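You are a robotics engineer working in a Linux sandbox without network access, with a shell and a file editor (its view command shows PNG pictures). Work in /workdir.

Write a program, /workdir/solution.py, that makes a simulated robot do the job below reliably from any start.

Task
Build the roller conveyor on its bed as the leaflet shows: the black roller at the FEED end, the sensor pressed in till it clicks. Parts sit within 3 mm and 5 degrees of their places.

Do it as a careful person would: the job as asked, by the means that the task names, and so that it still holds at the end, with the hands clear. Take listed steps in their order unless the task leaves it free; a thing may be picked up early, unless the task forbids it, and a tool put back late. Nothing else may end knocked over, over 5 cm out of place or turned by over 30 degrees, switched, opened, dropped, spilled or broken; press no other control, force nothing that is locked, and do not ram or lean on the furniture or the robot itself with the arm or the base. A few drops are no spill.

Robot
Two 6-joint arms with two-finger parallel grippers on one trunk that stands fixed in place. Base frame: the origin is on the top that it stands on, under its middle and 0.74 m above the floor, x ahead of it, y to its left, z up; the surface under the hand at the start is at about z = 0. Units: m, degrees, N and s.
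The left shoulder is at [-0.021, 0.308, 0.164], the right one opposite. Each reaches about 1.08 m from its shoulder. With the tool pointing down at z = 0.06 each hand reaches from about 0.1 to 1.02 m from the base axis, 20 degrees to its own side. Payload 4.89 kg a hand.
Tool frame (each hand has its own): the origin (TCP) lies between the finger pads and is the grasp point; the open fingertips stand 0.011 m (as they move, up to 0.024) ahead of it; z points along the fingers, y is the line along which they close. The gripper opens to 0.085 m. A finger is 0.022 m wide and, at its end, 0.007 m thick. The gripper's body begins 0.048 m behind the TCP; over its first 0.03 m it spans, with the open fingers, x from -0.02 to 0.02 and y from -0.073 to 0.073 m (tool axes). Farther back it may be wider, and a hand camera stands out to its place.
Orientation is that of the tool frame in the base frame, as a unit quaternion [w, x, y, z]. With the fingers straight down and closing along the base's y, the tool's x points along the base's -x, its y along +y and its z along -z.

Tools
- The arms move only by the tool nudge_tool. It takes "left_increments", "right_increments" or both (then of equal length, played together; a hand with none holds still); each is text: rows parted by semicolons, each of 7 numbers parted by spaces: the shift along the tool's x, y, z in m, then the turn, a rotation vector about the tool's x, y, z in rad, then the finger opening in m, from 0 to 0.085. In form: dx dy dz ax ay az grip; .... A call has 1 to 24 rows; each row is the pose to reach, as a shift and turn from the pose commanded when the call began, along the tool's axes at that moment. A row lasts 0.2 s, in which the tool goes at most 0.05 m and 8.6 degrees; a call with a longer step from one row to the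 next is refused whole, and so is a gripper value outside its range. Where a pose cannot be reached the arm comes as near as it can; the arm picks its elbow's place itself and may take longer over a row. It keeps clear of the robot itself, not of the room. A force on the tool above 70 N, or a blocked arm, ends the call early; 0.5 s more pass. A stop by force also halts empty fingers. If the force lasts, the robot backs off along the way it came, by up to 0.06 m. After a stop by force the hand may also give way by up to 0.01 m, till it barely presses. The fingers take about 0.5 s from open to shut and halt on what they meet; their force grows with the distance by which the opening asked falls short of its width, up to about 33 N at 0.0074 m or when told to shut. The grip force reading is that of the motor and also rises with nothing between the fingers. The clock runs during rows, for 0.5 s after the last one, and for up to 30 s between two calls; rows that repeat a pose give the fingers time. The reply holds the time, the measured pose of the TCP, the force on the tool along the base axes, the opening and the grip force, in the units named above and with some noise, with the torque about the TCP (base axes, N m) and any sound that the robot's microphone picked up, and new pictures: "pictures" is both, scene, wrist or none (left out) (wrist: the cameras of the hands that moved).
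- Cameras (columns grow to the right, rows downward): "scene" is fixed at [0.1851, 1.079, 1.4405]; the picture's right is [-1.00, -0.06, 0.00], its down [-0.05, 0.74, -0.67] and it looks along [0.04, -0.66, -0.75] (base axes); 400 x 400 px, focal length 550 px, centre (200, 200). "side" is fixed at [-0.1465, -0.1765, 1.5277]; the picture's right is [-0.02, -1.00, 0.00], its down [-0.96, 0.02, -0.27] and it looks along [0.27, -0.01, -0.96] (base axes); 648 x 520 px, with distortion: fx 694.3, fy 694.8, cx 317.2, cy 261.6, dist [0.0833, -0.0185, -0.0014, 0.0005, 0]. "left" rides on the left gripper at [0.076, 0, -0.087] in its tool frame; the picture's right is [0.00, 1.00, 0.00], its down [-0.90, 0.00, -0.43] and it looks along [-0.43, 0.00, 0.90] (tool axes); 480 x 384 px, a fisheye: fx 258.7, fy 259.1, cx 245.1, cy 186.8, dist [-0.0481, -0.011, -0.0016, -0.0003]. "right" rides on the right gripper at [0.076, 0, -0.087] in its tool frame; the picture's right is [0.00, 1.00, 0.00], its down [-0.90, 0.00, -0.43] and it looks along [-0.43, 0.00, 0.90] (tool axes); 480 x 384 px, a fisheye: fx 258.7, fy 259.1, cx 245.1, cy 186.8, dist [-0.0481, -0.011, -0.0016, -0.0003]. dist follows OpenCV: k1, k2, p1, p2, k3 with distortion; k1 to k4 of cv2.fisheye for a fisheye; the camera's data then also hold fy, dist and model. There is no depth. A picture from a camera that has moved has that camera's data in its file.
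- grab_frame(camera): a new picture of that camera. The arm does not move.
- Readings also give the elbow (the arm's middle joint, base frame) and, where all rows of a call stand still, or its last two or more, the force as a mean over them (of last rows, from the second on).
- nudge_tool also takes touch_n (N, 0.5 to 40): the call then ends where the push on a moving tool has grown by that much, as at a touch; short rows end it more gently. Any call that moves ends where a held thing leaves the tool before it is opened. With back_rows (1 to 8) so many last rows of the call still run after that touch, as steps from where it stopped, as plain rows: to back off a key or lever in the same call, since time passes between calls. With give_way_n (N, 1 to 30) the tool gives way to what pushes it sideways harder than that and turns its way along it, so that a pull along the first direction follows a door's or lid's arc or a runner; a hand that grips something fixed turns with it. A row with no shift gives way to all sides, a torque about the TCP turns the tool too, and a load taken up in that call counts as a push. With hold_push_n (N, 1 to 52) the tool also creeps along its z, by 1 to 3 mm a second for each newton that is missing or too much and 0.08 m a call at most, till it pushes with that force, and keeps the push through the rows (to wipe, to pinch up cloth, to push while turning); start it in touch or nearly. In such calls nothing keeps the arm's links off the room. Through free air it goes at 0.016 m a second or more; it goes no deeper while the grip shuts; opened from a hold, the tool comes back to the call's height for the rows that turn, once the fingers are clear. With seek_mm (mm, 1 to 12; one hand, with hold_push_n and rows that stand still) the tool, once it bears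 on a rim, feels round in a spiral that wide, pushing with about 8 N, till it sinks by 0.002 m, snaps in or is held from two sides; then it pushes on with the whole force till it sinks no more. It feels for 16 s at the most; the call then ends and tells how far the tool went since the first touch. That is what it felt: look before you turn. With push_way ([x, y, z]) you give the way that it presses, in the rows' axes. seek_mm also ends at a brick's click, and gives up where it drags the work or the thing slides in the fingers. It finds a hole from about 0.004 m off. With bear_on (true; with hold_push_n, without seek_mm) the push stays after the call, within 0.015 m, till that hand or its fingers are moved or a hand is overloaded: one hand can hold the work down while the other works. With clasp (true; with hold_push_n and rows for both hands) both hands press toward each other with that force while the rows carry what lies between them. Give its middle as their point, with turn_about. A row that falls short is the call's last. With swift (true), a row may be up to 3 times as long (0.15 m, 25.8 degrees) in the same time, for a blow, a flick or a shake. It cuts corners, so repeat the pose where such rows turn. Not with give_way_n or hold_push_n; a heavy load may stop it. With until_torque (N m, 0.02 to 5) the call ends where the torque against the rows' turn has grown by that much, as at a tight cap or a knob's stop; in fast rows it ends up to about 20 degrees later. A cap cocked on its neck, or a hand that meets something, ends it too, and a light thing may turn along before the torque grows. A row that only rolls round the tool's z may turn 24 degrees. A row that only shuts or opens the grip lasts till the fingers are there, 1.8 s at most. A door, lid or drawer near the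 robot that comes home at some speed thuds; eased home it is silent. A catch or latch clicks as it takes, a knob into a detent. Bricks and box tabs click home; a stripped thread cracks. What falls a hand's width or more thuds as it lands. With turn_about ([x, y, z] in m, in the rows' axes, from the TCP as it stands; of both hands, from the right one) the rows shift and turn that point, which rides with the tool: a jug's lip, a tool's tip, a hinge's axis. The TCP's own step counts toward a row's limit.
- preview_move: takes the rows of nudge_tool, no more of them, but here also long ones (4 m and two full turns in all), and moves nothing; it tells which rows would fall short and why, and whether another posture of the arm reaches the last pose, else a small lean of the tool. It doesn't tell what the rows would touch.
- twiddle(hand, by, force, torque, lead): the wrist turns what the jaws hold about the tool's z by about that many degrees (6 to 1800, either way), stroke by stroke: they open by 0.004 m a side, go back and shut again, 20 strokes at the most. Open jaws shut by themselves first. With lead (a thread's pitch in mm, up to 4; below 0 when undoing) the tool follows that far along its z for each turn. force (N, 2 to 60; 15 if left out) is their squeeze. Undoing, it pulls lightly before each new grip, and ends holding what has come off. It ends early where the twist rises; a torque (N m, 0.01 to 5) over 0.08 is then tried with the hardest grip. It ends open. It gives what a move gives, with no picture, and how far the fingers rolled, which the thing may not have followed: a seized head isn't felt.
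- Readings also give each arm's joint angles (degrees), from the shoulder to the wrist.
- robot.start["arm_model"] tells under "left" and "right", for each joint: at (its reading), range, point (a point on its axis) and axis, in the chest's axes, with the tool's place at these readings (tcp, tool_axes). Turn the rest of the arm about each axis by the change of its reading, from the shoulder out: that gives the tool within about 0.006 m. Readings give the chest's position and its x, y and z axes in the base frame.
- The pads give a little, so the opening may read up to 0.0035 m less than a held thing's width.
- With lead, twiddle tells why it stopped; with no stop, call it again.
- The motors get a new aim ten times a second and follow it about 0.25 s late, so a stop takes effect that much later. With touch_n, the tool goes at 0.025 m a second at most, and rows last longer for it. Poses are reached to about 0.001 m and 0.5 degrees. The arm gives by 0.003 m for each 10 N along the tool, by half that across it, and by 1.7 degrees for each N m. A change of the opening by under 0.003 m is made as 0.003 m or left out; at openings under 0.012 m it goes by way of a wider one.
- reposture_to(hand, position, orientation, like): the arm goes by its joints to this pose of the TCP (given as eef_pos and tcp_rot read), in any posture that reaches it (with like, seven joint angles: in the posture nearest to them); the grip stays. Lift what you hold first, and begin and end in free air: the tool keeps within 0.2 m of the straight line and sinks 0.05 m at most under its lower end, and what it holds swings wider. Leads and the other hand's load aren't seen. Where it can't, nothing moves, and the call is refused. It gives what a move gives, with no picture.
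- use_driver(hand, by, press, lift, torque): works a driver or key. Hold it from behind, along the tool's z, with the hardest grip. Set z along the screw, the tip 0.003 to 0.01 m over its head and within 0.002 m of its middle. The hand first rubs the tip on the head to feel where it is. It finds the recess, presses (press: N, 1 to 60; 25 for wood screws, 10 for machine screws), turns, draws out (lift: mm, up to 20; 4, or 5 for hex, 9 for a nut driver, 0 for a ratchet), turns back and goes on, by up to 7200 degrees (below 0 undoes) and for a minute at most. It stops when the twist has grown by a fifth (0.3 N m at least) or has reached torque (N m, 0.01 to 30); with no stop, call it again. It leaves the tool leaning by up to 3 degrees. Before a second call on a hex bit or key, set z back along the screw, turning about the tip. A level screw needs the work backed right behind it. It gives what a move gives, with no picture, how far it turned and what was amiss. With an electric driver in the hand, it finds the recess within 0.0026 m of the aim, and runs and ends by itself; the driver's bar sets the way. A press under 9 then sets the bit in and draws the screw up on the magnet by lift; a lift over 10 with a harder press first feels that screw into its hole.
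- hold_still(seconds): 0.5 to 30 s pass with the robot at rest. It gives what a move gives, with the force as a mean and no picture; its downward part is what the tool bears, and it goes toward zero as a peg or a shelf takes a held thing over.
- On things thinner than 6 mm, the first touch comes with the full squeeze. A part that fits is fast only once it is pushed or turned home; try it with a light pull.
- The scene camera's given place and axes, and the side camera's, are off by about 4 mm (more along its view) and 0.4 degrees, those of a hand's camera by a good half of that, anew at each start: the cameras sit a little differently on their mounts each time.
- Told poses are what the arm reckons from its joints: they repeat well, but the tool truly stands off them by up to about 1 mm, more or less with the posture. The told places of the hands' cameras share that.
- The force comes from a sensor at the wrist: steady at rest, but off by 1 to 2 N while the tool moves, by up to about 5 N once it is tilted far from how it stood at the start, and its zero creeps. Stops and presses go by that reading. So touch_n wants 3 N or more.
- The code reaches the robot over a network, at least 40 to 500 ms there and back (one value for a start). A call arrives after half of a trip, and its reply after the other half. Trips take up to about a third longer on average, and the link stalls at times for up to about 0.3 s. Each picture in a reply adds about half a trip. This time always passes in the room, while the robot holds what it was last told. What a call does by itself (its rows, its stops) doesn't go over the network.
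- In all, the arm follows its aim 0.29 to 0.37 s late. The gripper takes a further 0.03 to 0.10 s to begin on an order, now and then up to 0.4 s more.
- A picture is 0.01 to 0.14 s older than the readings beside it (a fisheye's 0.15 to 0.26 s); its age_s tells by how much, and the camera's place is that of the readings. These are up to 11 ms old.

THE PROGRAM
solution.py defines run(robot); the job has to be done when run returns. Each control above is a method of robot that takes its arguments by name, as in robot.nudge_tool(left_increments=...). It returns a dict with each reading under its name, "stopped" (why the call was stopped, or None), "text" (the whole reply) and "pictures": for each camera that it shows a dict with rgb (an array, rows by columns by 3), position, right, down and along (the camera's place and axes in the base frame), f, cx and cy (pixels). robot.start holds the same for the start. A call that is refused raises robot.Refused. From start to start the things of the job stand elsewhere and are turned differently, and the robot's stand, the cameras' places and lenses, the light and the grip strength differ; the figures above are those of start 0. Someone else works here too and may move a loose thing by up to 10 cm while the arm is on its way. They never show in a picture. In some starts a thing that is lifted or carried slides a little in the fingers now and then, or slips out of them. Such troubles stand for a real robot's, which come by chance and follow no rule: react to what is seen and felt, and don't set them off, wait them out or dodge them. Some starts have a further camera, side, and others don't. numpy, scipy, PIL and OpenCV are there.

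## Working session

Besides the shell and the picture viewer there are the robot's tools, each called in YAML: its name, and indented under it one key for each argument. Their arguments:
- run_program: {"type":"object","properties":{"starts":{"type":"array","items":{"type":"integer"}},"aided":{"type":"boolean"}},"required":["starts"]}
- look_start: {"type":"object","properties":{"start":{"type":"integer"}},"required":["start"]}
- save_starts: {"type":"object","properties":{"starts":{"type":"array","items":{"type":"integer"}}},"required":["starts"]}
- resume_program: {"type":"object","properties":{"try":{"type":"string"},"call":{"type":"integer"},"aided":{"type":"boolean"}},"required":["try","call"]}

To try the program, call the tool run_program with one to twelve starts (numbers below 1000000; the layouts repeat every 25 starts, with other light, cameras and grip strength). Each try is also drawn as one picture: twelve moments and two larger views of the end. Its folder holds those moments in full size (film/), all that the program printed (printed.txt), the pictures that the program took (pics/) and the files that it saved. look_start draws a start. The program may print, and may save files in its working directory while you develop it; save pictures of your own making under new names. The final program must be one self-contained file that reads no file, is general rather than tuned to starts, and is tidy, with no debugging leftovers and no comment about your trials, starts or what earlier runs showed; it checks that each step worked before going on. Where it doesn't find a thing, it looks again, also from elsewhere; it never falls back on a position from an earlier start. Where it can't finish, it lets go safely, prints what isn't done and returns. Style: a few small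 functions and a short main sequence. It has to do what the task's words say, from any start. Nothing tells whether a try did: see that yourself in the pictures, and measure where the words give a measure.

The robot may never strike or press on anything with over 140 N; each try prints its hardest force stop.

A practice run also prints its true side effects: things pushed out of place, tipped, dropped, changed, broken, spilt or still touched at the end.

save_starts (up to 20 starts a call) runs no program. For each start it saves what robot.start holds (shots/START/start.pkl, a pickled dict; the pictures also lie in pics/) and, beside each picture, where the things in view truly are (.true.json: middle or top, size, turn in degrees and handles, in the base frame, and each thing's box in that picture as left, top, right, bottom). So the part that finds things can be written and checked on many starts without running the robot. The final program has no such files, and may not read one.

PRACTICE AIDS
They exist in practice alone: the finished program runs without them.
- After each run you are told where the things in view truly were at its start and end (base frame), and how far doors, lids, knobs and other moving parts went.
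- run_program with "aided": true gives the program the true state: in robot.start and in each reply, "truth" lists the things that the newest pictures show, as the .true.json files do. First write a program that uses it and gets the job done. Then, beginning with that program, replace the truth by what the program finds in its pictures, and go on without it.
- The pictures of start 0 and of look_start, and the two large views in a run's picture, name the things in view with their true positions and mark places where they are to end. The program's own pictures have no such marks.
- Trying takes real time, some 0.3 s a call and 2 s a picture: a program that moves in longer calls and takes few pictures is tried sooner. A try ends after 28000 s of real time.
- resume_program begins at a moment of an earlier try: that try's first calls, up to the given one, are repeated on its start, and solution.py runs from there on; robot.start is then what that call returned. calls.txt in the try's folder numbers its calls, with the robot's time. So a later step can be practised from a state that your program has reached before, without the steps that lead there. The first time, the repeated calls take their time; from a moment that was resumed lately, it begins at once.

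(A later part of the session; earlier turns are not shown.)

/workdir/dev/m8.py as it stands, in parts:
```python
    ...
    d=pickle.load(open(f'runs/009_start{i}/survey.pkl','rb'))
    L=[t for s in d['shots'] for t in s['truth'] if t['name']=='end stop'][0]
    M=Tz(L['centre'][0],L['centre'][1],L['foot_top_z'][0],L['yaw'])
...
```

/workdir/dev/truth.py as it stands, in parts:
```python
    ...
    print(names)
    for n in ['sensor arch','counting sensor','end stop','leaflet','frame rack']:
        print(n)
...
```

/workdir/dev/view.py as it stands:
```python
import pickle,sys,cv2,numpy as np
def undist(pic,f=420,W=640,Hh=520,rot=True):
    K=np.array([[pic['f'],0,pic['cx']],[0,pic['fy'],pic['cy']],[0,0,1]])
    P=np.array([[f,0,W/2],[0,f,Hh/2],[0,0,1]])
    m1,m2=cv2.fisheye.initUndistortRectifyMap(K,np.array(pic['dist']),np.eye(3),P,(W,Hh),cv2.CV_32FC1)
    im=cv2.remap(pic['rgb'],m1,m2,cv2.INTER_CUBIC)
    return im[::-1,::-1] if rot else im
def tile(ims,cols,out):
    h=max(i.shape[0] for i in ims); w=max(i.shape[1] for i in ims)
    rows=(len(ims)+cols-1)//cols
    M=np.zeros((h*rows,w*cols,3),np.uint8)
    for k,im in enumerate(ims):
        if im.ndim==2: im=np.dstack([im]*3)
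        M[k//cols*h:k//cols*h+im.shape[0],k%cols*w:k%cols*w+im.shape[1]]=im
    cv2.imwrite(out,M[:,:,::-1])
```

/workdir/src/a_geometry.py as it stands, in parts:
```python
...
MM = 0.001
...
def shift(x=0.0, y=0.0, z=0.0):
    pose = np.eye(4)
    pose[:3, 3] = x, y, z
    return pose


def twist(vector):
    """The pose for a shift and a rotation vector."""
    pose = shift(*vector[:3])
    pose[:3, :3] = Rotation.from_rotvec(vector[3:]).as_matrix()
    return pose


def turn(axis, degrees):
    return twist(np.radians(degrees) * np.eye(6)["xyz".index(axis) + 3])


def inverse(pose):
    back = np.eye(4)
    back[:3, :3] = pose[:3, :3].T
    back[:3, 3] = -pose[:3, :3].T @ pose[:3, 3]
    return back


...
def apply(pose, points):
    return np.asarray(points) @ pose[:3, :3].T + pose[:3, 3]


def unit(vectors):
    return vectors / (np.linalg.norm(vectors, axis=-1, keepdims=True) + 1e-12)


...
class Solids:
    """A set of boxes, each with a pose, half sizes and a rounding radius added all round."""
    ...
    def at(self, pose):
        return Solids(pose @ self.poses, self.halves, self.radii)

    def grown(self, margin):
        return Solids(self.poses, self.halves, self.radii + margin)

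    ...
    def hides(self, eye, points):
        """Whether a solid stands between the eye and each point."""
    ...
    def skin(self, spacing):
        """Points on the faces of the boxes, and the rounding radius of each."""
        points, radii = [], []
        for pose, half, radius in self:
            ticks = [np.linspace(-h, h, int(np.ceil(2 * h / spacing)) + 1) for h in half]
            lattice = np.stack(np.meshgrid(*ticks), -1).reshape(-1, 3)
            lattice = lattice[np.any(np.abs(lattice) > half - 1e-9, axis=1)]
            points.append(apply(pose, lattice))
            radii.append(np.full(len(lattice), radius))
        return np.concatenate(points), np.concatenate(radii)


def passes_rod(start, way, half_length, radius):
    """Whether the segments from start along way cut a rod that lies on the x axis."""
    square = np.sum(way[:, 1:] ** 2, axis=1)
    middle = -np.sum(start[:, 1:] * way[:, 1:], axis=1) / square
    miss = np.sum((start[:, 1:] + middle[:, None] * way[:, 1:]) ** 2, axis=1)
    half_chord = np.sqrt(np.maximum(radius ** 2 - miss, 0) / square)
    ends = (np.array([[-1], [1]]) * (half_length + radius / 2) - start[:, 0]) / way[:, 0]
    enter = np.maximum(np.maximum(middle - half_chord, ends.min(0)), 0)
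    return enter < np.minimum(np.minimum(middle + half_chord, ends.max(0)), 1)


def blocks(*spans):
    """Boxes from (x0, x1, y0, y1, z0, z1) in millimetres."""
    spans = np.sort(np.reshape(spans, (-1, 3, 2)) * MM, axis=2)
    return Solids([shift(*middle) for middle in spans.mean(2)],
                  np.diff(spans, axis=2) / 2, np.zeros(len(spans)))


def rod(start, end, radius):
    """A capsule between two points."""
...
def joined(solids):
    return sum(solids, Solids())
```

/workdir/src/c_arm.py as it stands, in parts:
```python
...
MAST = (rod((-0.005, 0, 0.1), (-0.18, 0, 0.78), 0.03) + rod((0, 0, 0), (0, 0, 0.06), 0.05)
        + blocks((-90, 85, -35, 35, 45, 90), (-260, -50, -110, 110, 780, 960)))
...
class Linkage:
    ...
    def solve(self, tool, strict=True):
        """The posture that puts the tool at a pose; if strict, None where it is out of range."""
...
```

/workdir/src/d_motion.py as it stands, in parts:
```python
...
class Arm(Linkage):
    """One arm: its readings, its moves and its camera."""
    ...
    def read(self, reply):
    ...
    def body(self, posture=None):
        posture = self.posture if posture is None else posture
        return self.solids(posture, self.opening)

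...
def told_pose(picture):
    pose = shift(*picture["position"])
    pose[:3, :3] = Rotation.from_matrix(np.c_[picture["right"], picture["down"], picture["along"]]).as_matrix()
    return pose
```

View /workdir/dev/v.png

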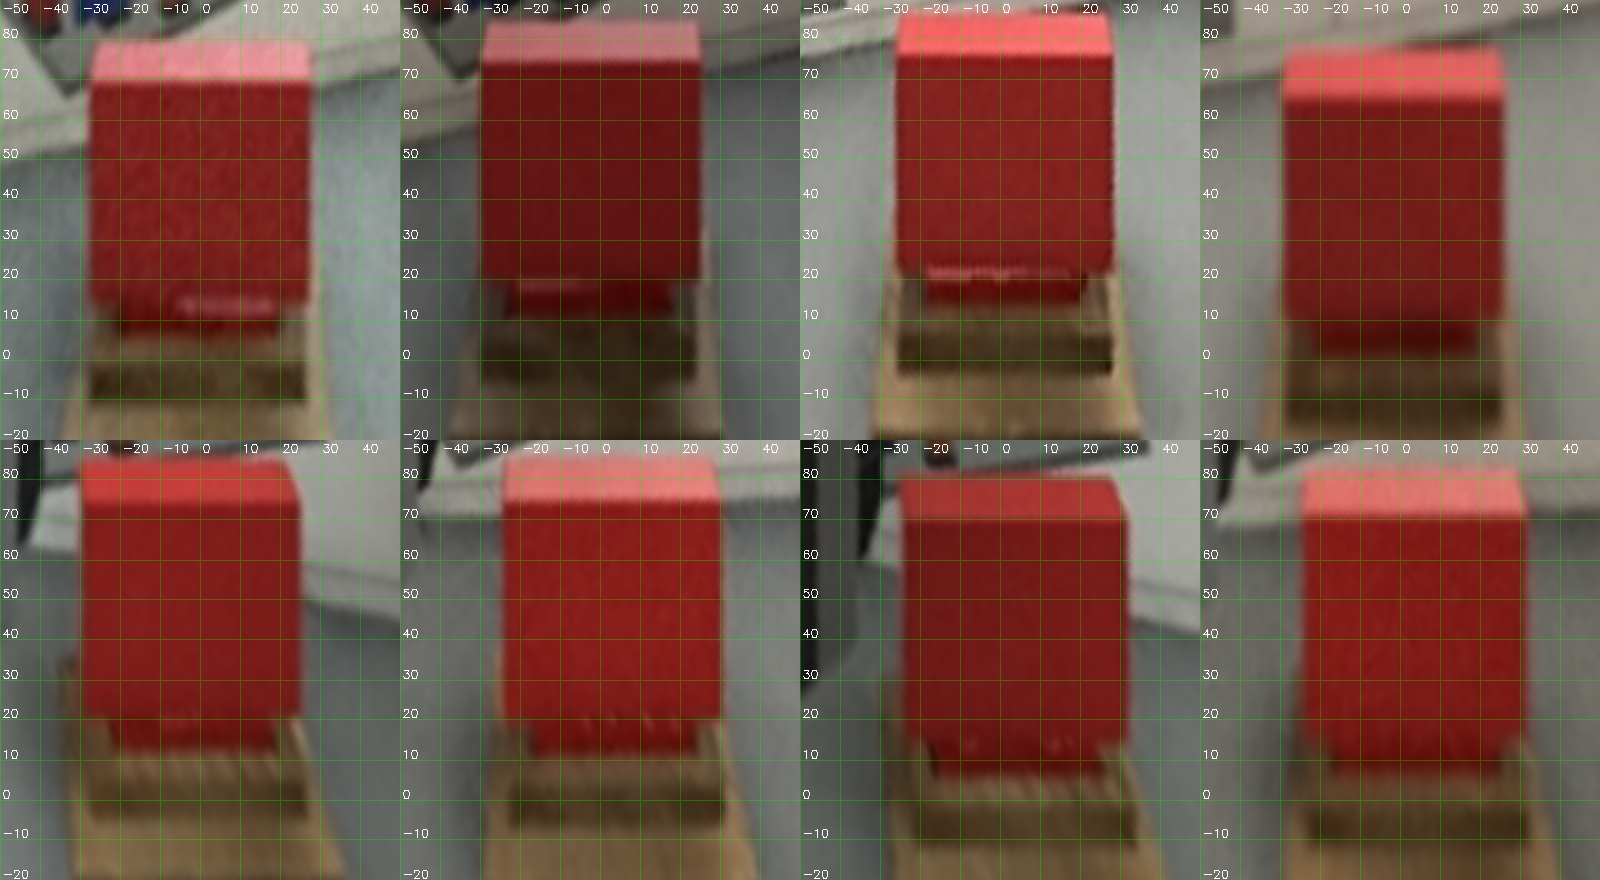

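```bash
cd /workdir
cat > src/b_parts.py <<'E'
from a_geometry import *


# ---------------------------------------------------------------- the parts (tables in millimetres)

CELL = 3 * MM


@dataclass(eq=False)
class Kind:
    """A sort of part: its shape, how it can lie, and where it can be pinched."""
    name: str
    colour: str
    solids: Solids
    rests: list         # poses in which it lies on the table, each with the height to look for it at
    twins: list = ()    # turns after which it fits its seat just as well
    pinches: list = ()  # point between the pads, closing axis, width, and how much it is disliked
    entry: float = 0.0  # how far it slides into its seat
    marks: Solids = None

    @functools.cached_property
    def edges(self):
        """Points along the outer edges of its boxes, and their directions."""
        solids = self.solids + (self.marks or Solids())
        spacing = np.clip(solids.halves.max() / 30, 1.5 * MM, 6 * MM)
        points, ways = [np.zeros((0, 3))], [np.zeros((0, 3))]
        for (pose, half, radius), axis in itertools.product(solids, range(3)):
            count = int(2 * half[axis] / spacing + 0.5) * (radius == 0)
            along, one, two = np.roll(np.eye(3), -axis, axis=0)
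            line = np.outer((np.arange(count) + 0.5) / max(count, 1) * 2 - 1, along * half * 0.95)
            for a, b in itertools.product((-1, 1), repeat=2):
                edge = line + (a * one + b * two) * half
                filled = sum(solids.distance(apply(pose, edge + (c * one + d * two) * 0.2 * MM)) < 0
                             for c, d in itertools.product((-1, 1), repeat=2))
                points.append(apply(pose, edge[filled == 1]))
                ways.append(np.tile(pose[:3, axis], (len(points[-1]), 1)))
        return np.concatenate(points), np.concatenate(ways)

    def outline(self, eye):
        """Its edges, together with the contours of its round bodies as seen from an eye."""
        lines = [self.edges]
        for pose, half, radius in self.solids:
            if radius:
                points, ways = rod_contour(apply(inverse(pose), eye), half[0] + radius / 2, radius)
                lines.append((apply(pose, points), ways @ pose[:3, :3].T))
        return [np.concatenate(column) for column in zip(*lines)]

    @functools.cached_property
    def core(self):
        """Points just under its surface."""
        points = self.solids.grown(-1.5 * MM).shell(np.clip(self.solids.halves.max() / 15, 3 * MM, 8 * MM))
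        return points[self.solids.distance(points) < -MM]

    def section(self, pose, height):
        """A template of its cut at a height: positive on the part, negative in a band round it."""
        size = int((np.abs(apply(pose, self.core)[:, :2]).max() + 0.015) / CELL)
        y, x = np.mgrid[-size:size + 1, -size:size + 1] * CELL
        distance = self.solids.at(pose).distance(np.stack([x, y, np.full_like(x, height)], -1))
        inside = np.clip(0.5 - distance / CELL, 0, 1)
        band = (distance > 1.5 * MM) & (distance < 11 * MM)
        return np.float32(inside / inside.sum() - 0.7 * band / band.sum())


def rod_contour(eye, half_length, radius):
    """The two sides and the two rims of a cylinder on the x axis, and their directions."""
    facing = np.arctan2(eye[2], eye[1])
    spread = np.arccos(min(radius / np.hypot(*eye[1:]), 1))
    stations = np.arange(MM - half_length, half_length, 2 * MM)
    rim = np.arange(0, 2 * np.pi, 2 * MM / radius)
    angles = np.r_[np.repeat([facing - spread, facing + spread], len(stations)), rim, rim]
    x = np.r_[stations, stations, np.repeat([-half_length, half_length], len(rim))]
    ways = np.c_[0 * x, -np.sin(angles), np.cos(angles)]
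    ways[:2 * len(stations)] = 1, 0, 0
    return np.c_[x, radius * np.cos(angles), radius * np.sin(angles)], ways


def socket(x, y, half_x, half_y, low, high, wall):
    """Four walls round a hole."""
    return blocks(*[span for s in (-1, 1) for span in (
        (x + s * half_x, x + s * (half_x - wall), y - half_y, y + half_y, low, high),
        (x - half_x + wall, x + half_x - wall, y + s * half_y, y + s * (half_y - wall), low, high))])


def lying(axis, degrees, lift):
    return shift(z=lift * MM) @ turn(axis, degrees)


NOTCHES = (-100, -60, -20, 20, 60, 100)
HALF_TURN = [np.eye(4), turn("z", 180)]
SOCKETS = (joined(socket(x, y, 14, 9, 12, 24, 3) for x in (-90, 90) for y in (-40, 40))
           + joined(socket(40, y, 13, 9, 12, 24, 3) for y in (-68, 68)) + socket(145, 0, 11, 24, 12, 24, 3))
BED = Kind("bed", "black", SOCKETS, [(np.eye(4), 20)], marks=blocks((-160, 160, -85, 85, 0, 12)))

TEETH = list(itertools.pairwise((-131.5, *NOTCHES, 131.5)))
FRAME = Kind(
    "side frame", "blue",
    blocks((-128, 128, -5, 5, 14, 36), (-100, -80, -5, 5, 0, 14), (80, 100, -5, 5, 0, 14),
           *[(a + 3.5, b - 3.5, -5, 5, 36, 47) for a, b in TEETH],
           *[(max(a + 5.5, -128) - 2 * (a < -130), b - 5.5 + 2 * (b > 130), -5, 5, 47, 50) for a, b in TEETH],
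           (-120.5, -115.5, -2.5, 2.5, 50, 62), (115.5, 120.5, -2.5, 2.5, 50, 62)),
    rests=[(shift(z=8 * MM), 42), (lying("x", 90, 5), 8)], twins=HALF_TURN, entry=12 * MM)

ROLLER_SHAPE = rod((-28 * MM, 0, 0), (28 * MM, 0, 0), 12 * MM) + rod((-43.6 * MM, 0, 0), (43.6 * MM, 0, 0), 2.8 * MM)
BLACK_ROLLER, SILVER_ROLLER = (Kind(
    f"{colour} roller", colour, ROLLER_SHAPE, rests=[(shift(z=15 * MM), 15)], twins=HALF_TURN, entry=13 * MM)
    for colour in ("black", "silver"))

RAIL = Kind(
    "guide rail", "yellow",
    blocks((-112, 112, -6, 6, 0, 16)) + joined(socket(x, 0, 8, 6, 0, 16, 2.75) for x in (-118, 118)),
    rests=[(np.eye(4), 13), (lying("x", 90, 6), 10)], twins=HALF_TURN, entry=12 * MM)

END_STOP = Kind(
    "end stop", "red", blocks((-6, 6, -28, 28, 16, 72), (-6, 6, -20, 20, 0, 16)),
    rests=[(shift(z=8 * MM), 70), (lying("y", 90, 6), 10)], twins=HALF_TURN, entry=12 * MM)

ARCH = Kind(
    "sensor arch", "orange",
    blocks((-9, 9, -73, -63, 0, 100), (-9, 9, 63, 73, 0, 100), (-15, 15, -73, 73, 100, 108))
    + socket(0, 0, 16, 16, 108, 116, 3.5),
    rests=[(shift(z=2 * MM), 107), (lying("y", 90, 14), 18)], twins=HALF_TURN, entry=12 * MM)

SENSOR = Kind(
    "sensor", "white", blocks((-12, 12, -12, 12, -15, 15)),
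    rests=[(lying("y", 90, 12), 21)], twins=[turn("z", angle) for angle in (0, 90, 180, 270)], entry=8 * MM)
E
python - <<'E'
import re
p='/workdir/src/a_geometry.py'
s=open(p).read()
s=s.replace('''        return np.concatenate(points), np.concatenate(radii)


def passes_rod''','''        return np.concatenate(points), np.concatenate(radii)

    def shell(self, spacing):
        """Points on the outside of the solids."""
        points = []
        for pose, half, radius in self:
            box = Solids([pose], [half + [radius / 2, radius, radius] if radius > 0 else half + radius], [0])
            local = apply(inverse(pose), box.skin(spacing)[0])
            if radius > 0:
                local[:, 1:] *= radius / np.maximum(np.hypot(*local[:, 1:].T), radius)[:, None]
            points.append(apply(pose, local))
        return np.concatenate(points)


def passes_rod''')
open(p,'w').write(s)
E
cat > src/e_vision.py <<'E'
from b_parts import *
from d_motion import *


# ---------------------------------------------------------------- seeing

def ramp(values, low, high):
    return np.clip((values - low) / (high - low), 0, 1)


class View:
    """A picture from a hand camera, with the pixels that the robot covers marked."""

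    def __init__(self, picture, arm, blockers):
        self.arm, self.told = arm, told_pose(picture)
        self.centre = np.array([picture["cx"], picture["cy"]])
        self.focal = np.array([picture["f"], picture["fy"]])
        self.lens = np.r_[picture["dist"][3::-1], 1]
        self.image = cv2.GaussianBlur(picture["rgb"].astype(np.float32), (0, 0), 0.7)
        self.clear = self.uncovered(blockers)
        self.evidence = {}

    @property
    def pose(self):
        return self.told @ self.arm.camera_error

    def uncovered(self, blockers):
        height, width = self.image.shape[:2]
        flat = (np.mgrid[1.5:height:4, 1.5:width:4][::-1].reshape(2, -1).T - self.centre) / self.focal
        table = np.linspace(0, 1.4, 50)
        angle = np.interp(np.hypot(*flat.T), table * np.polyval(self.lens, table ** 2), table)
        rays = np.c_[unit(flat) * np.sin(angle)[:, None], np.cos(angle)] @ self.pose[:3, :3].T
        eye = self.pose[:3, 3]
        ends = eye + rays * (eye[2] - 0.02) / np.maximum(-rays[:, 2:], 0.2)
        apart = [Solids(*solid) for solid in blockers if Solids(*solid).distance(eye) > 0.005]
        clear = (angle < 0.98) & ~joined(apart).hides(eye, ends)
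        clear = cv2.erode(np.float32(clear).reshape(height // 4, -1), np.ones((3, 3)))
        return cv2.resize(clear, (width, height), interpolation=cv2.INTER_NEAREST)

    def project(self, points):
        """Pixels of points given in the camera's axes."""
        radius = np.hypot(points[..., 0], points[..., 1]) + 1e-9
        angle = np.minimum(np.arctan2(radius, points[..., 2]), 1.4)
        scale = angle * np.polyval(self.lens, angle ** 2) / radius
        return points[..., :2] * scale[..., None] * self.focal + self.centre

    def pixels(self, points):
        return self.project(apply(inverse(self.pose), points))

    def shows(self, colour):
        """For each pixel, from 0 to 1, how much it looks like a part of that colour."""
        if colour not in self.evidence:
            self.evidence[colour] = np.float32(colour_evidence(self.image / self.arm.white, colour))
        return self.evidence[colour]


def sample(image, pixels):
    """Image values at a list or a table of pixels; zero outside."""
    if pixels.size == 0:
        return np.zeros(pixels.shape[:-1] + image.shape[2:])
    values = cv2.remap(image, np.float32(pixels if pixels.ndim == 3 else pixels[None]), None, cv2.INTER_LINEAR)
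    return values if pixels.ndim == 3 else values[0]


def colour_evidence(image, colour):
    return image.mean(2)


def find_edges(view, pixels, normals, reach):
    """How far along each normal the likeliest edge lies, and its contrast."""
    steps = np.arange(-reach - 1.5, reach + 1.51, 0.5)
    profile = sample(view.image, pixels[:, None] + steps[:, None] * normals[:, None])
    slope = np.linalg.norm(profile[:, 2:] - profile[:, :-2], axis=2) / np.sqrt(profile[:, 1:-1].sum(2) + 30)
    before, peak, after = slope[:, :-2], slope[:, 1:-1], slope[:, 2:]
    steps = steps[2:-2]
    merit = np.minimum(peak, 1.5) * np.exp(-(steps / reach) ** 2) * (peak >= before) * (peak > after)
    best = np.arange(len(pixels)), merit.argmax(1)
    bend = np.minimum(before[best] - 2 * peak[best] + after[best], -1e-6)
    return steps[best[1]] + np.clip(0.25 * (before[best] - after[best]) / bend, -0.5, 0.5), peak[best] * (merit[best] > 0)


def visible_edges(kind, view, in_camera, screens):
    """The edge points of a part that a view shows, and their directions."""
    eye = inverse(in_camera)[:3, 3]
    points, ways = kind.outline(eye)
    seen = sample(view.clear, view.project(apply(in_camera, points))) > 0.99
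    seen &= np.abs(np.sum(unit(points - eye) * ways, axis=1)) < 0.97
    points, ways = points[seen], ways[seen]
    screens = screens.at(inverse(view.pose @ in_camera)) + kind.solids + (kind.marks or Solids())
    seen = ~screens.hides(eye, points)
    return points[seen], ways[seen]


def fit_edges(kind, views, in_camera, spread, screens=Solids(), reaches=(6, 4, 3, 2, 1.5, 1.5)):
    """Finds the parameters for which in_camera(parameters, view) lays the part's edges on the pictures'.

    The parameters start at zero, give or take the spread. Returns them and the share of edges found.
    """
    state, spread = np.zeros(len(spread)), np.asarray(spread)
    for stage, reach in enumerate(reaches):
        if stage % 3 == 0:
            edges = [visible_edges(kind, view, in_camera(state, view), screens) for view in views]
        slopes, misses, contrasts = [], [], []
        for view, (points, ways) in zip(views, edges):
            if len(points) > 5:
                pose = in_camera(state, view)
                pixels = view.project(apply(pose, points))
                normals = unit(view.project(apply(pose, points + ways * 1e-4)) - pixels)[:, ::-1] * [1, -1]
                moved = np.array([apply(in_camera(state + step, view), points) for step in np.diag(spread) * 0.01])
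                slopes.append(np.sum((view.project(moved) - pixels) * normals, axis=2).T * 100)
                miss, contrast = find_edges(view, pixels, normals, reach)
                misses.append(miss)
                contrasts.append(contrast)
        if sum(map(len, misses)) < 20:
            return state, 0.0
        slopes, misses, contrasts = map(np.concatenate, (slopes, misses, contrasts))
        step = np.zeros(len(state))
        for _ in range(4):
            weights = ramp(contrasts, 0.15, 0.8) / (1 + ((misses - slopes @ step) / (0.3 * reach)) ** 2) / reach ** 2
            step = np.linalg.solve(slopes.T * weights @ slopes + np.eye(len(state)),
                                   slopes.T * weights @ misses - state / spread)
        state = state + step * spread
    return state, np.mean((np.abs(misses - slopes @ step) < 1) * ramp(contrasts, 0.15, 0.45))
E
cat > dev/data.py <<'E'
import sys,pickle; sys.path[:0]=['/workdir/dev','/workdir/src']
from e_vision import *
STARTS=(0,1,3,6,8,14,15,16,17,21)
class R:
    def __init__(s,start): s.start=start
def load(i):
    d=pickle.load(open(f'/workdir/runs/009_start{i}/survey.pkl','rb'))
    A={s:Arm(R(d['start']),s) for s in('left','right')}; A['left'].other=A['right']; A['right'].other=A['left']
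    for a in A.values(): a.white=np.float32([150,150,150])
    V=[]
    for s in d['shots']:
        for h in A: A[h].pose,A[h].opening=s['poses'][h]
        v=View(s['pic'],A[s['side']],(A['left'].body()+A['right'].body()+MAST).grown(0.002)); v.tag=s['tag']; v.rgb=s['pic']['rgb']; V.append(v)
    T=[]
    for s in d['shots']:
        for t in s['truth']:
            if not any(o['name']==t['name'] and np.allclose(o['centre'],t['centre'],atol=0.004) for o in T): T.append(t)
    return A,V,T
def true_pose(t):
    """kind and pose for a truth record (tilt ignored unless lying)"""
    c=shift(*t['centre'])@turn('z',t['yaw']); n=t['name']
    if n=='conveyor bed': return BED,c@shift(z=-0.012)
    if n=='side frame': return FRAME,c@shift(z=-0.031)
    if n=='guide rail': return RAIL,c@shift(z=-0.008)
    if n=='drive roller': return BLACK_ROLLER,c@turn('z',90)
    if n=='roller': return SILVER_ROLLER,c@turn('z',90)
    if n=='end stop': return END_STOP,c@shift(z=-0.036)
    if n=='sensor arch': return ARCH,c@shift(z=-0.058)
    if n=='counting sensor': return SENSOR,c@turn('y',90)
    return None,c
def draw(view,items,scale=2):
    im=cv2.resize(view.rgb,None,fx=scale,fy=scale,interpolation=cv2.INTER_CUBIC)
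    im=(im*(0.6+0.4*cv2.resize(view.clear,None,fx=scale,fy=scale))[...,None]).astype(np.uint8)
    for kind,pose in items:
        M=inverse(view.pose)@pose
        P,_=visible_edges(kind,view,M,Solids())
        for u,v in (view.project(apply(M,P))+0.5)*scale-0.5:
            if 0<=u<im.shape[1]-1 and 0<=v<im.shape[0]-1: im[int(round(v)),int(round(u))]=(0,255,0)
    return np.ascontiguousarray(im[::-1,::-1])
def calibrate(arm,views,bed):
    views=[v for v in views if v.arm is arm]
    x,sup=fit_edges(BED,views,lambda x,v:inverse(v.told@twist(x[6:]))@bed@twist(x[:6]),[.01,.01,.0007,.002,.002,.05]+[.003]*3+[.005]*3,reaches=(8,6,4,3,2,1.5,1.5,1.5))
    arm.camera_error=twist(x[6:]); return bed@twist(x[:6]),x,sup
E
cat > dev/t1.py <<'E'
from data import *
from view import tile
import time
np.set_printoptions(precision=1,suppress=True,linewidth=200)
for i in STARTS:
    t0=time.time(); A,V,T=load(i); t1=time.time()
    bed=true_pose([t for t in T if t['name']=='conveyor bed'][0])[1]
    for a in A.values():
        b,x,sup=calibrate(a,V,bed); print(i,a.side,x*1000,round(sup,2))
    print(t1-t0,time.time()-t1)
items=[true_pose(t) for t in T]; items=[i for i in items if i[0]]
tile([draw(V[k],items) for k in (1,3,8,9)],2,'/workdir/dev/v.png')
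E
cd dev; python t1.py
```

```text
0 left [ 0.5 -0.5 -0.   0.2  0.2 -0.   0.5  0.2  3.   2.3  1.9 -0.5] 0.83
0 right [ 0.1 -1.1 -0.1  0.7 -0.1 -0.2  0.4  0.9 -0.4 -1.4 -0.8  2.6] 0.81
0.9380617141723633 0.7917869091033936
1 left [ 0.8 -0.1 -0.   0.   0.5  0.6 -1.7  1.4 -1.4  0.6  0.8 -2. ] 0.81
1 right [ 0.8 -1.7  0.   0.1 -1.4 -0.8  2.4  0.2  2.  -4.5 -6.6 -2. ] 0.83
0.844963788986206 0.2561790943145752
3 left [-0.2 -0.1 -0.2 -0.1  0.5 -1.1  2.3  1.3 -4.  -1.3  2.4  1.5] 0.77
3 right [ 0.2  0.5 -0.1  1.1 -0.8 -1.8 -2.5 -0.9 -0.7 -2.2 -2.3  2.7] 0.83
0.8802096843719482 0.2614457607269287
6 left [-0.4 -0.6 -0.7 -0.3  1.2 -0.8 -1.3  2.  -8.6  4.1 -3.   0.4] 0.82
6 right [-1.6 -0.5  0.1 -0.1  2.9 -0.6 -1.   0.1 -1.5 -4.5  0.6 -2.2] 0.74
0.9145581722259521 0.2812628746032715
8 left [ 1.   0.2 -0.2  0.4 -0.1 -0.4 -0.6  1.3 -2.   0.5  0.8  3.7] 0.8
8 right [ 0.5 -0.4 -0.6  1.1  0.6  0.4  0.5 -2.4  0.3  1.4 -1.7 -2.2] 0.8
1.0098426342010498 0.2666020393371582
14 left [-0.1 -0.6 -0.2  0.   0.3 -0.8  0.1  3.3 -0.1  0.4 -0.9 -1. ] 0.81
14 right [-0.9  0.2 -0.1 -0.2  1.2 -0.9 -0.2  0.8  2.4 -3.1 -0.1  4.4] 0.82
0.8872566223144531 0.271665096282959
15 left [-0.4  1.2  0.1  1.1  0.5 -0.1  1.8  2.1 -1.1  1.5  0.4  0.7] 0.84
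15 right [ 0.8  0.6 -0.3  2.3 -0.2 -0.2  1.5  0.1  0.7  2.9  5.5 -2.6] 0.8
1.0636637210845947 0.2762932777404785
16 left [-0.3  0.2 -0.2  0.2  0.5 -0.1  2.2 -0.4  2.4  0.6  4.4 -2.6] 0.82
16 right [ 0.5 -0.1 -0.7  0.5  0.7 -0.2  1.6  2.4  0.7 -0.8  0.6 -1.7] 0.82
0.9551866054534912 0.2848074436187744
17 left [-1.3  0.5 -0.   1.1  2.   2.4 -2.5  0.2 -0.1 -3.   0.5 -1.9] 0.82
17 right [ 0.1 -0.1 -0.   0.3  1.8  0.  -0.5  2.1  2.5 -3.6 -0.7  4.5] 0.75
0.9536030292510986 0.2824575901031494
21 left [-0.3 -0.1 -0.2 -0.3  1.4  0.  -1.3  2.4  0.6 -2.6 -1.3  2.6] 0.81
21 right [ 0.1  0.7 -0.6  0.2  1.4 -0.5 -0.4 -1.7 -1.8  0.  -0.8 -0.7] 0.79
0.9422872066497803 0.304579496383667
```

View /workdir/dev/v.png

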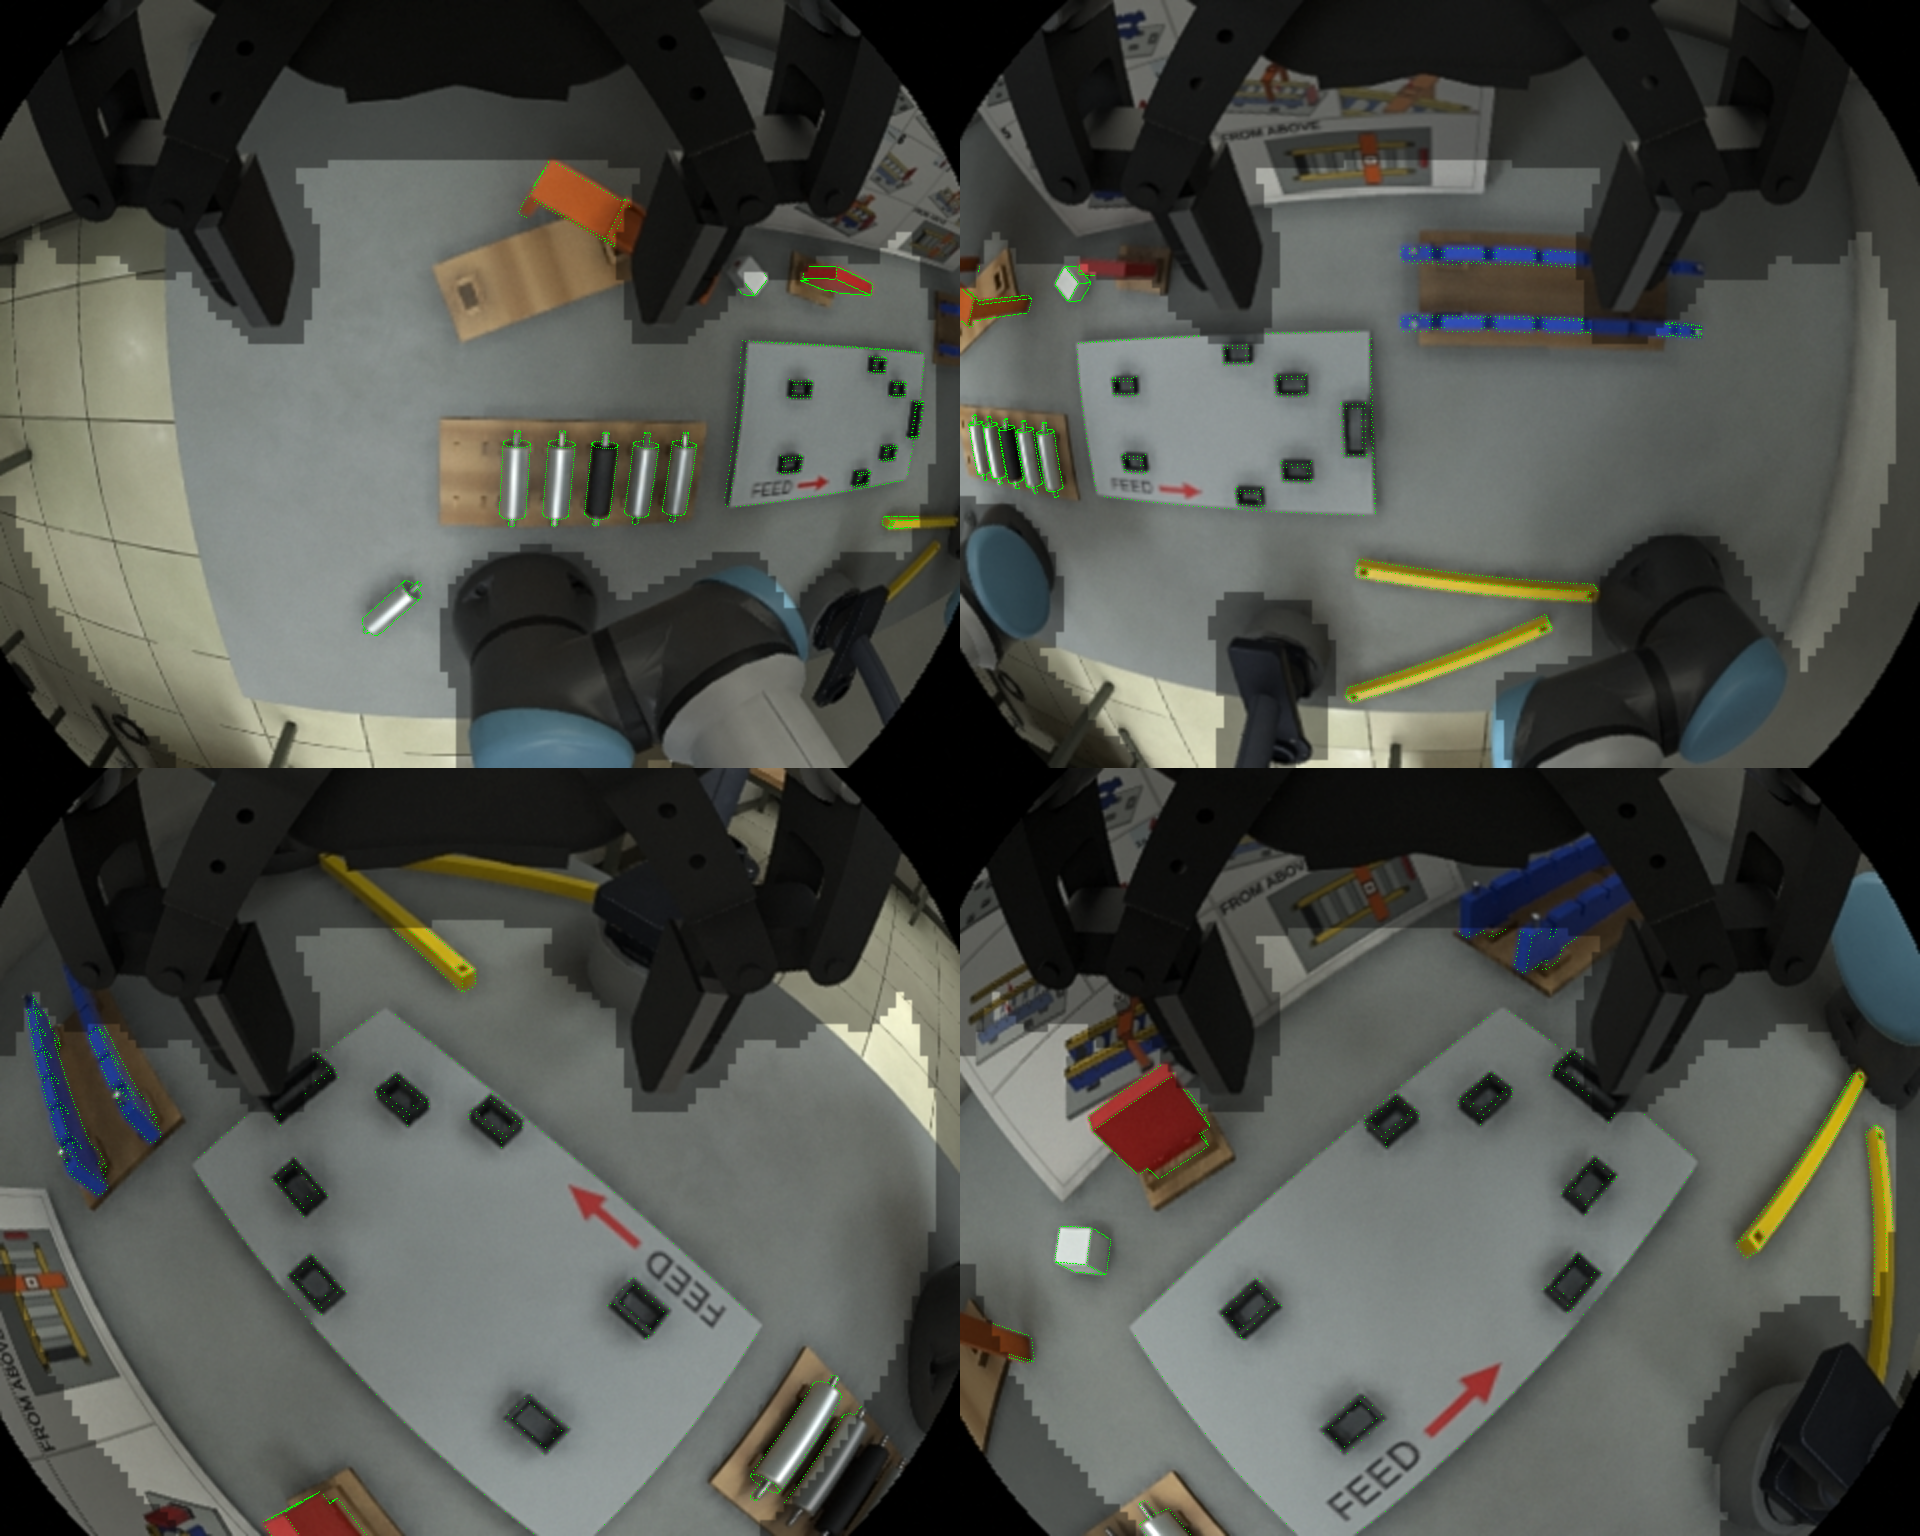

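```bash
cd /workdir/dev; cat > t2.py <<'E'
from data import *
from view import tile
np.set_printoptions(precision=2,suppress=True,linewidth=200)
S={}; ims=[]
for i in STARTS:
    A,V,T=load(i)
    bed=true_pose([t for t in T if t['name']=='conveyor bed'][0])[1]
    for a in A.values():
        calibrate(a,V,bed)
        P=apply(bed,np.c_[np.linspace(-.06,.06,30),np.zeros(30),np.full(30,.012)])
        cs=[np.median(sample(v.image,v.pixels(P)),0) for v in V if v.arm is a and sample(v.clear,v.pixels(P)).mean()>0.9]
        a.white=np.median(cs,0); print(i,a.side,a.white,np.mean(cs,1))
    for t in T:
        k,pose=true_pose(t)
        if not k or t['tilt']==86: continue
        sol=k.solids.at(pose)
        P=apply(pose,k.solids.shell(0.003)); P=P[sol.distance(P)>-1e-4]
        for v in V:
            ok=~sol.hides(v.pose[:3,3],P)&(sample(v.clear,v.pixels(P))>.99)
            Q=P[ok]; Q=Q+unit(Q-v.pose[:3,3])*0.003; Q=Q[sol.distance(Q)<-0.002]
            if len(Q): S.setdefault(k.colour,[]).append(sample(v.image,v.pixels(Q))/v.arm.white)
    # mosaic
    y,x=np.mgrid[0.75:-0.75:-0.002,-0.1:0.7:0.002]; G=np.stack([x,y,0*x+0.015],-1).transpose(1,0,2)[::-1]
    tot=0;W=1e-6
    for v in V:
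        px=v.pixels(G); d=G-v.pose[:3,3]; w=sample(v.clear,px)*(v.pose[2,3]/np.linalg.norm(d,axis=-1))**4/v.pose[2,3]
        tot=tot+sample(v.image,px)/v.arm.white*w[...,None]; W=W+w
    ims.append(np.uint8(np.clip(tot/W[...,None]*170,0,255)))
    for t in T:
        if t['name'] in('arch stand','roller cradle','frame rack'):
            P=apply(shift(*t['centre'][:2],0.007)@turn('z',t['yaw']),np.random.uniform(-.02,.02,(50,3))*[1,1,0])
            for v in V:
                ok=sample(v.clear,v.pixels(P))>.99
                if t['name']!='roller cradle': S.setdefault(t['name'],[]).append(sample(v.image,v.pixels(P[ok]))/v.arm.white)
for c,l in S.items():
    a=np.concatenate(l); r,g,b=a.T; m=a.max(1)
    print(c,len(a))
    for n,val in (('max',m),('sat',1-a.min(1)/m),('g/r',g/r),('b/r',b/r),('hue',cv2.cvtColor(np.float32(a[None]),cv2.COLOR_RGB2HSV)[0,:,0])):
        if n=='hue': val=(val+60)%360-60
        print('   ',n,np.percentile(val,[2,10,25,50,75,90,98]))
tile(ims,2,'v.png')
E
python t2.py
```

```text
0 left [201.32 198.22 188.83] [193.08 195.43 196.81 209.02]
0 right [216.31 210.02 197.56] [207.73 206.2  210.58 203.59 217.75 201.52 212.41 208.2 ]
1 left [150.27 155.91 151.81] [170.76 147.61 164.88 155.29 150.03 141.19]
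1 right [145.79 152.7  151.46] [142.45 157.15 149.27 144.43 150.69 155.61]
3 left [172.3  170.76 166.82] [172.08 177.64 163.44 171.72 168.26 164.63]
3 right [179.11 183.86 182.76] [176.79 175.5  187.04 192.73 162.68 194.48]
6 left [138.84 140.64 135.03] [153.98 141.02 154.31 128.18 128.46 135.32]
6 right [160.07 161.31 150.65] [156.   173.81 155.63 163.54 153.67 158.69]
8 left [167.88 184.7  187.05] [179.88 191.37 173.46 181.43 166.09 170.04 193.5 ]
8 right [164.03 170.1  169.77] [167.97 173.73 154.37 172.2  156.61]
14 left [97.21 97.17 97.65] [101.6   97.93 111.02  90.18  96.76  90.38]
14 right [139.23 141.77 144.91] [140.66 131.13 143.28 149.57 135.72 146.79]
15 left [172.03 170.35 158.97] [172.1  158.25 162.97 171.26]
15 right [166.98 168.24 162.1 ] [157.77 153.1  169.44 170.05 176.86 183.03 162.1  158.2 ]
16 left [125.39 135.64 141.  ] [145.24 125.35 136.66 131.75 125.43 136.57]
16 right [149.44 152.65 153.51] [145.22 143.35 153.64 155.7  150.09 160.88]
17 left [154.8  158.09 155.06] [155.8  161.53 151.16 156.17 158.49 149.42]
17 right [168.31 169.12 162.56] [165.98 161.68 172.   167.75 157.44 167.38]
21 left [116.62 122.92 121.02] [126.25 114.17 111.44 128.26 126.61 110.54]
21 right [147.44 155.42 155.79] [138.42 148.41 151.72 154.67 155.91 154.04]
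blue 5406
    max [0.45 0.55 0.65 0.79 0.91 1.01 1.12]
    sat [0.35 0.61 0.69 0.74 0.78 0.81 0.85]
    g/r [1.01 1.22 1.38 1.55 1.72 1.89 2.21]
    b/r [1.47 2.58 3.21 3.88 4.5  5.15 6.56]
    hue [225.86 226.61 227.3  228.45 230.23 231.98 237.85]
yellow 17814
    max [1.04 1.14 1.21 1.32 1.42 1.51 1.71]
    sat [0.58 0.64 0.73 0.81 0.86 0.9  0.93]
    g/r [0.79 0.82 0.82 0.83 0.85 0.88 0.95]
    b/r [0.07 0.1  0.14 0.19 0.27 0.36 0.42]
    hue [44.53 46.   46.91 47.89 48.76 50.02 55.5 ]
black 8002
    max [0.1  0.17 0.21 0.27 0.33 0.39 0.48]
    sat [0.01 0.02 0.03 0.05 0.1  0.17 0.29]
    g/r [0.84 0.9  0.94 0.96 0.98 0.99 1.  ]
    b/r [0.71 0.83 0.91 0.95 0.98 1.   1.03]
    hue [-47.87 -19.99   6.06  21.13  29.7   77.39 286.01]
silver 41763
    max [0.55 0.68 0.79 0.94 1.14 1.37 1.73]
    sat [0.   0.01 0.02 0.04 0.07 0.13 0.24]
    g/r [0.89 0.94 0.97 0.99 1.   1.01 1.02]
    b/r [0.76 0.87 0.93 0.97 0.99 1.01 1.05]
    hue [-35.87  11.27  27.94  35.91  55.27 212.56 269.6 ]
orange 10699
    max [0.5  0.68 1.02 1.24 1.57 1.89 2.03]
    sat [0.54 0.63 0.68 0.74 0.79 0.84 0.87]
    g/r [0.42 0.44 0.48 0.51 0.54 0.61 0.7 ]
    b/r [0.13 0.16 0.21 0.26 0.32 0.37 0.46]
    hue [16.25 17.92 18.99 20.13 21.91 24.98 26.87]
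red 5842
    max [0.55 0.6  0.65 0.97 1.19 1.32 1.47]
    sat [0.45 0.59 0.67 0.75 0.78 0.8  0.82]
    g/r [0.21 0.22 0.24 0.27 0.34 0.42 0.57]
    b/r [0.18 0.2  0.22 0.25 0.33 0.41 0.55]
    hue [-0.61  0.4   0.96  1.58  1.99  2.53  5.76]
white 4187
    max [0.55 0.77 1.11 1.27 1.45 1.61 1.82]
    sat [0.01 0.02 0.02 0.03 0.06 0.08 0.11]
    g/r [0.95 0.97 0.97 0.98 0.99 1.   1.03]
    b/r [0.89 0.93 0.95 0.97 0.98 1.   1.09]
    hue [-33.24  -0.76  10.03  22.69  34.18 216.28 222.29]
frame rack 2712
    max [0.28 0.38 0.47 0.53 0.6  0.71 1.13]
    sat [0.18 0.3  0.38 0.43 0.46 0.54 0.72]
    g/r [0.72 0.74 0.76 0.78 0.81 1.13 1.55]
    b/r [0.5  0.53 0.56 0.59 0.69 2.12 3.54]
    hue [ -8.5   23.15  25.63  27.54  29.42 228.46 247.27]
arch stand 2535
    max [0.76 0.88 0.98 1.07 1.19 1.33 1.53]
    sat [0.4  0.42 0.45 0.48 0.5  0.52 0.82]
    g/r [0.46 0.74 0.76 0.77 0.79 0.8  0.81]
    b/r [0.18 0.48 0.5  0.52 0.55 0.58 0.6 ]
    hue [20.52 28.56 29.87 31.   32.19 32.78 33.31]
```

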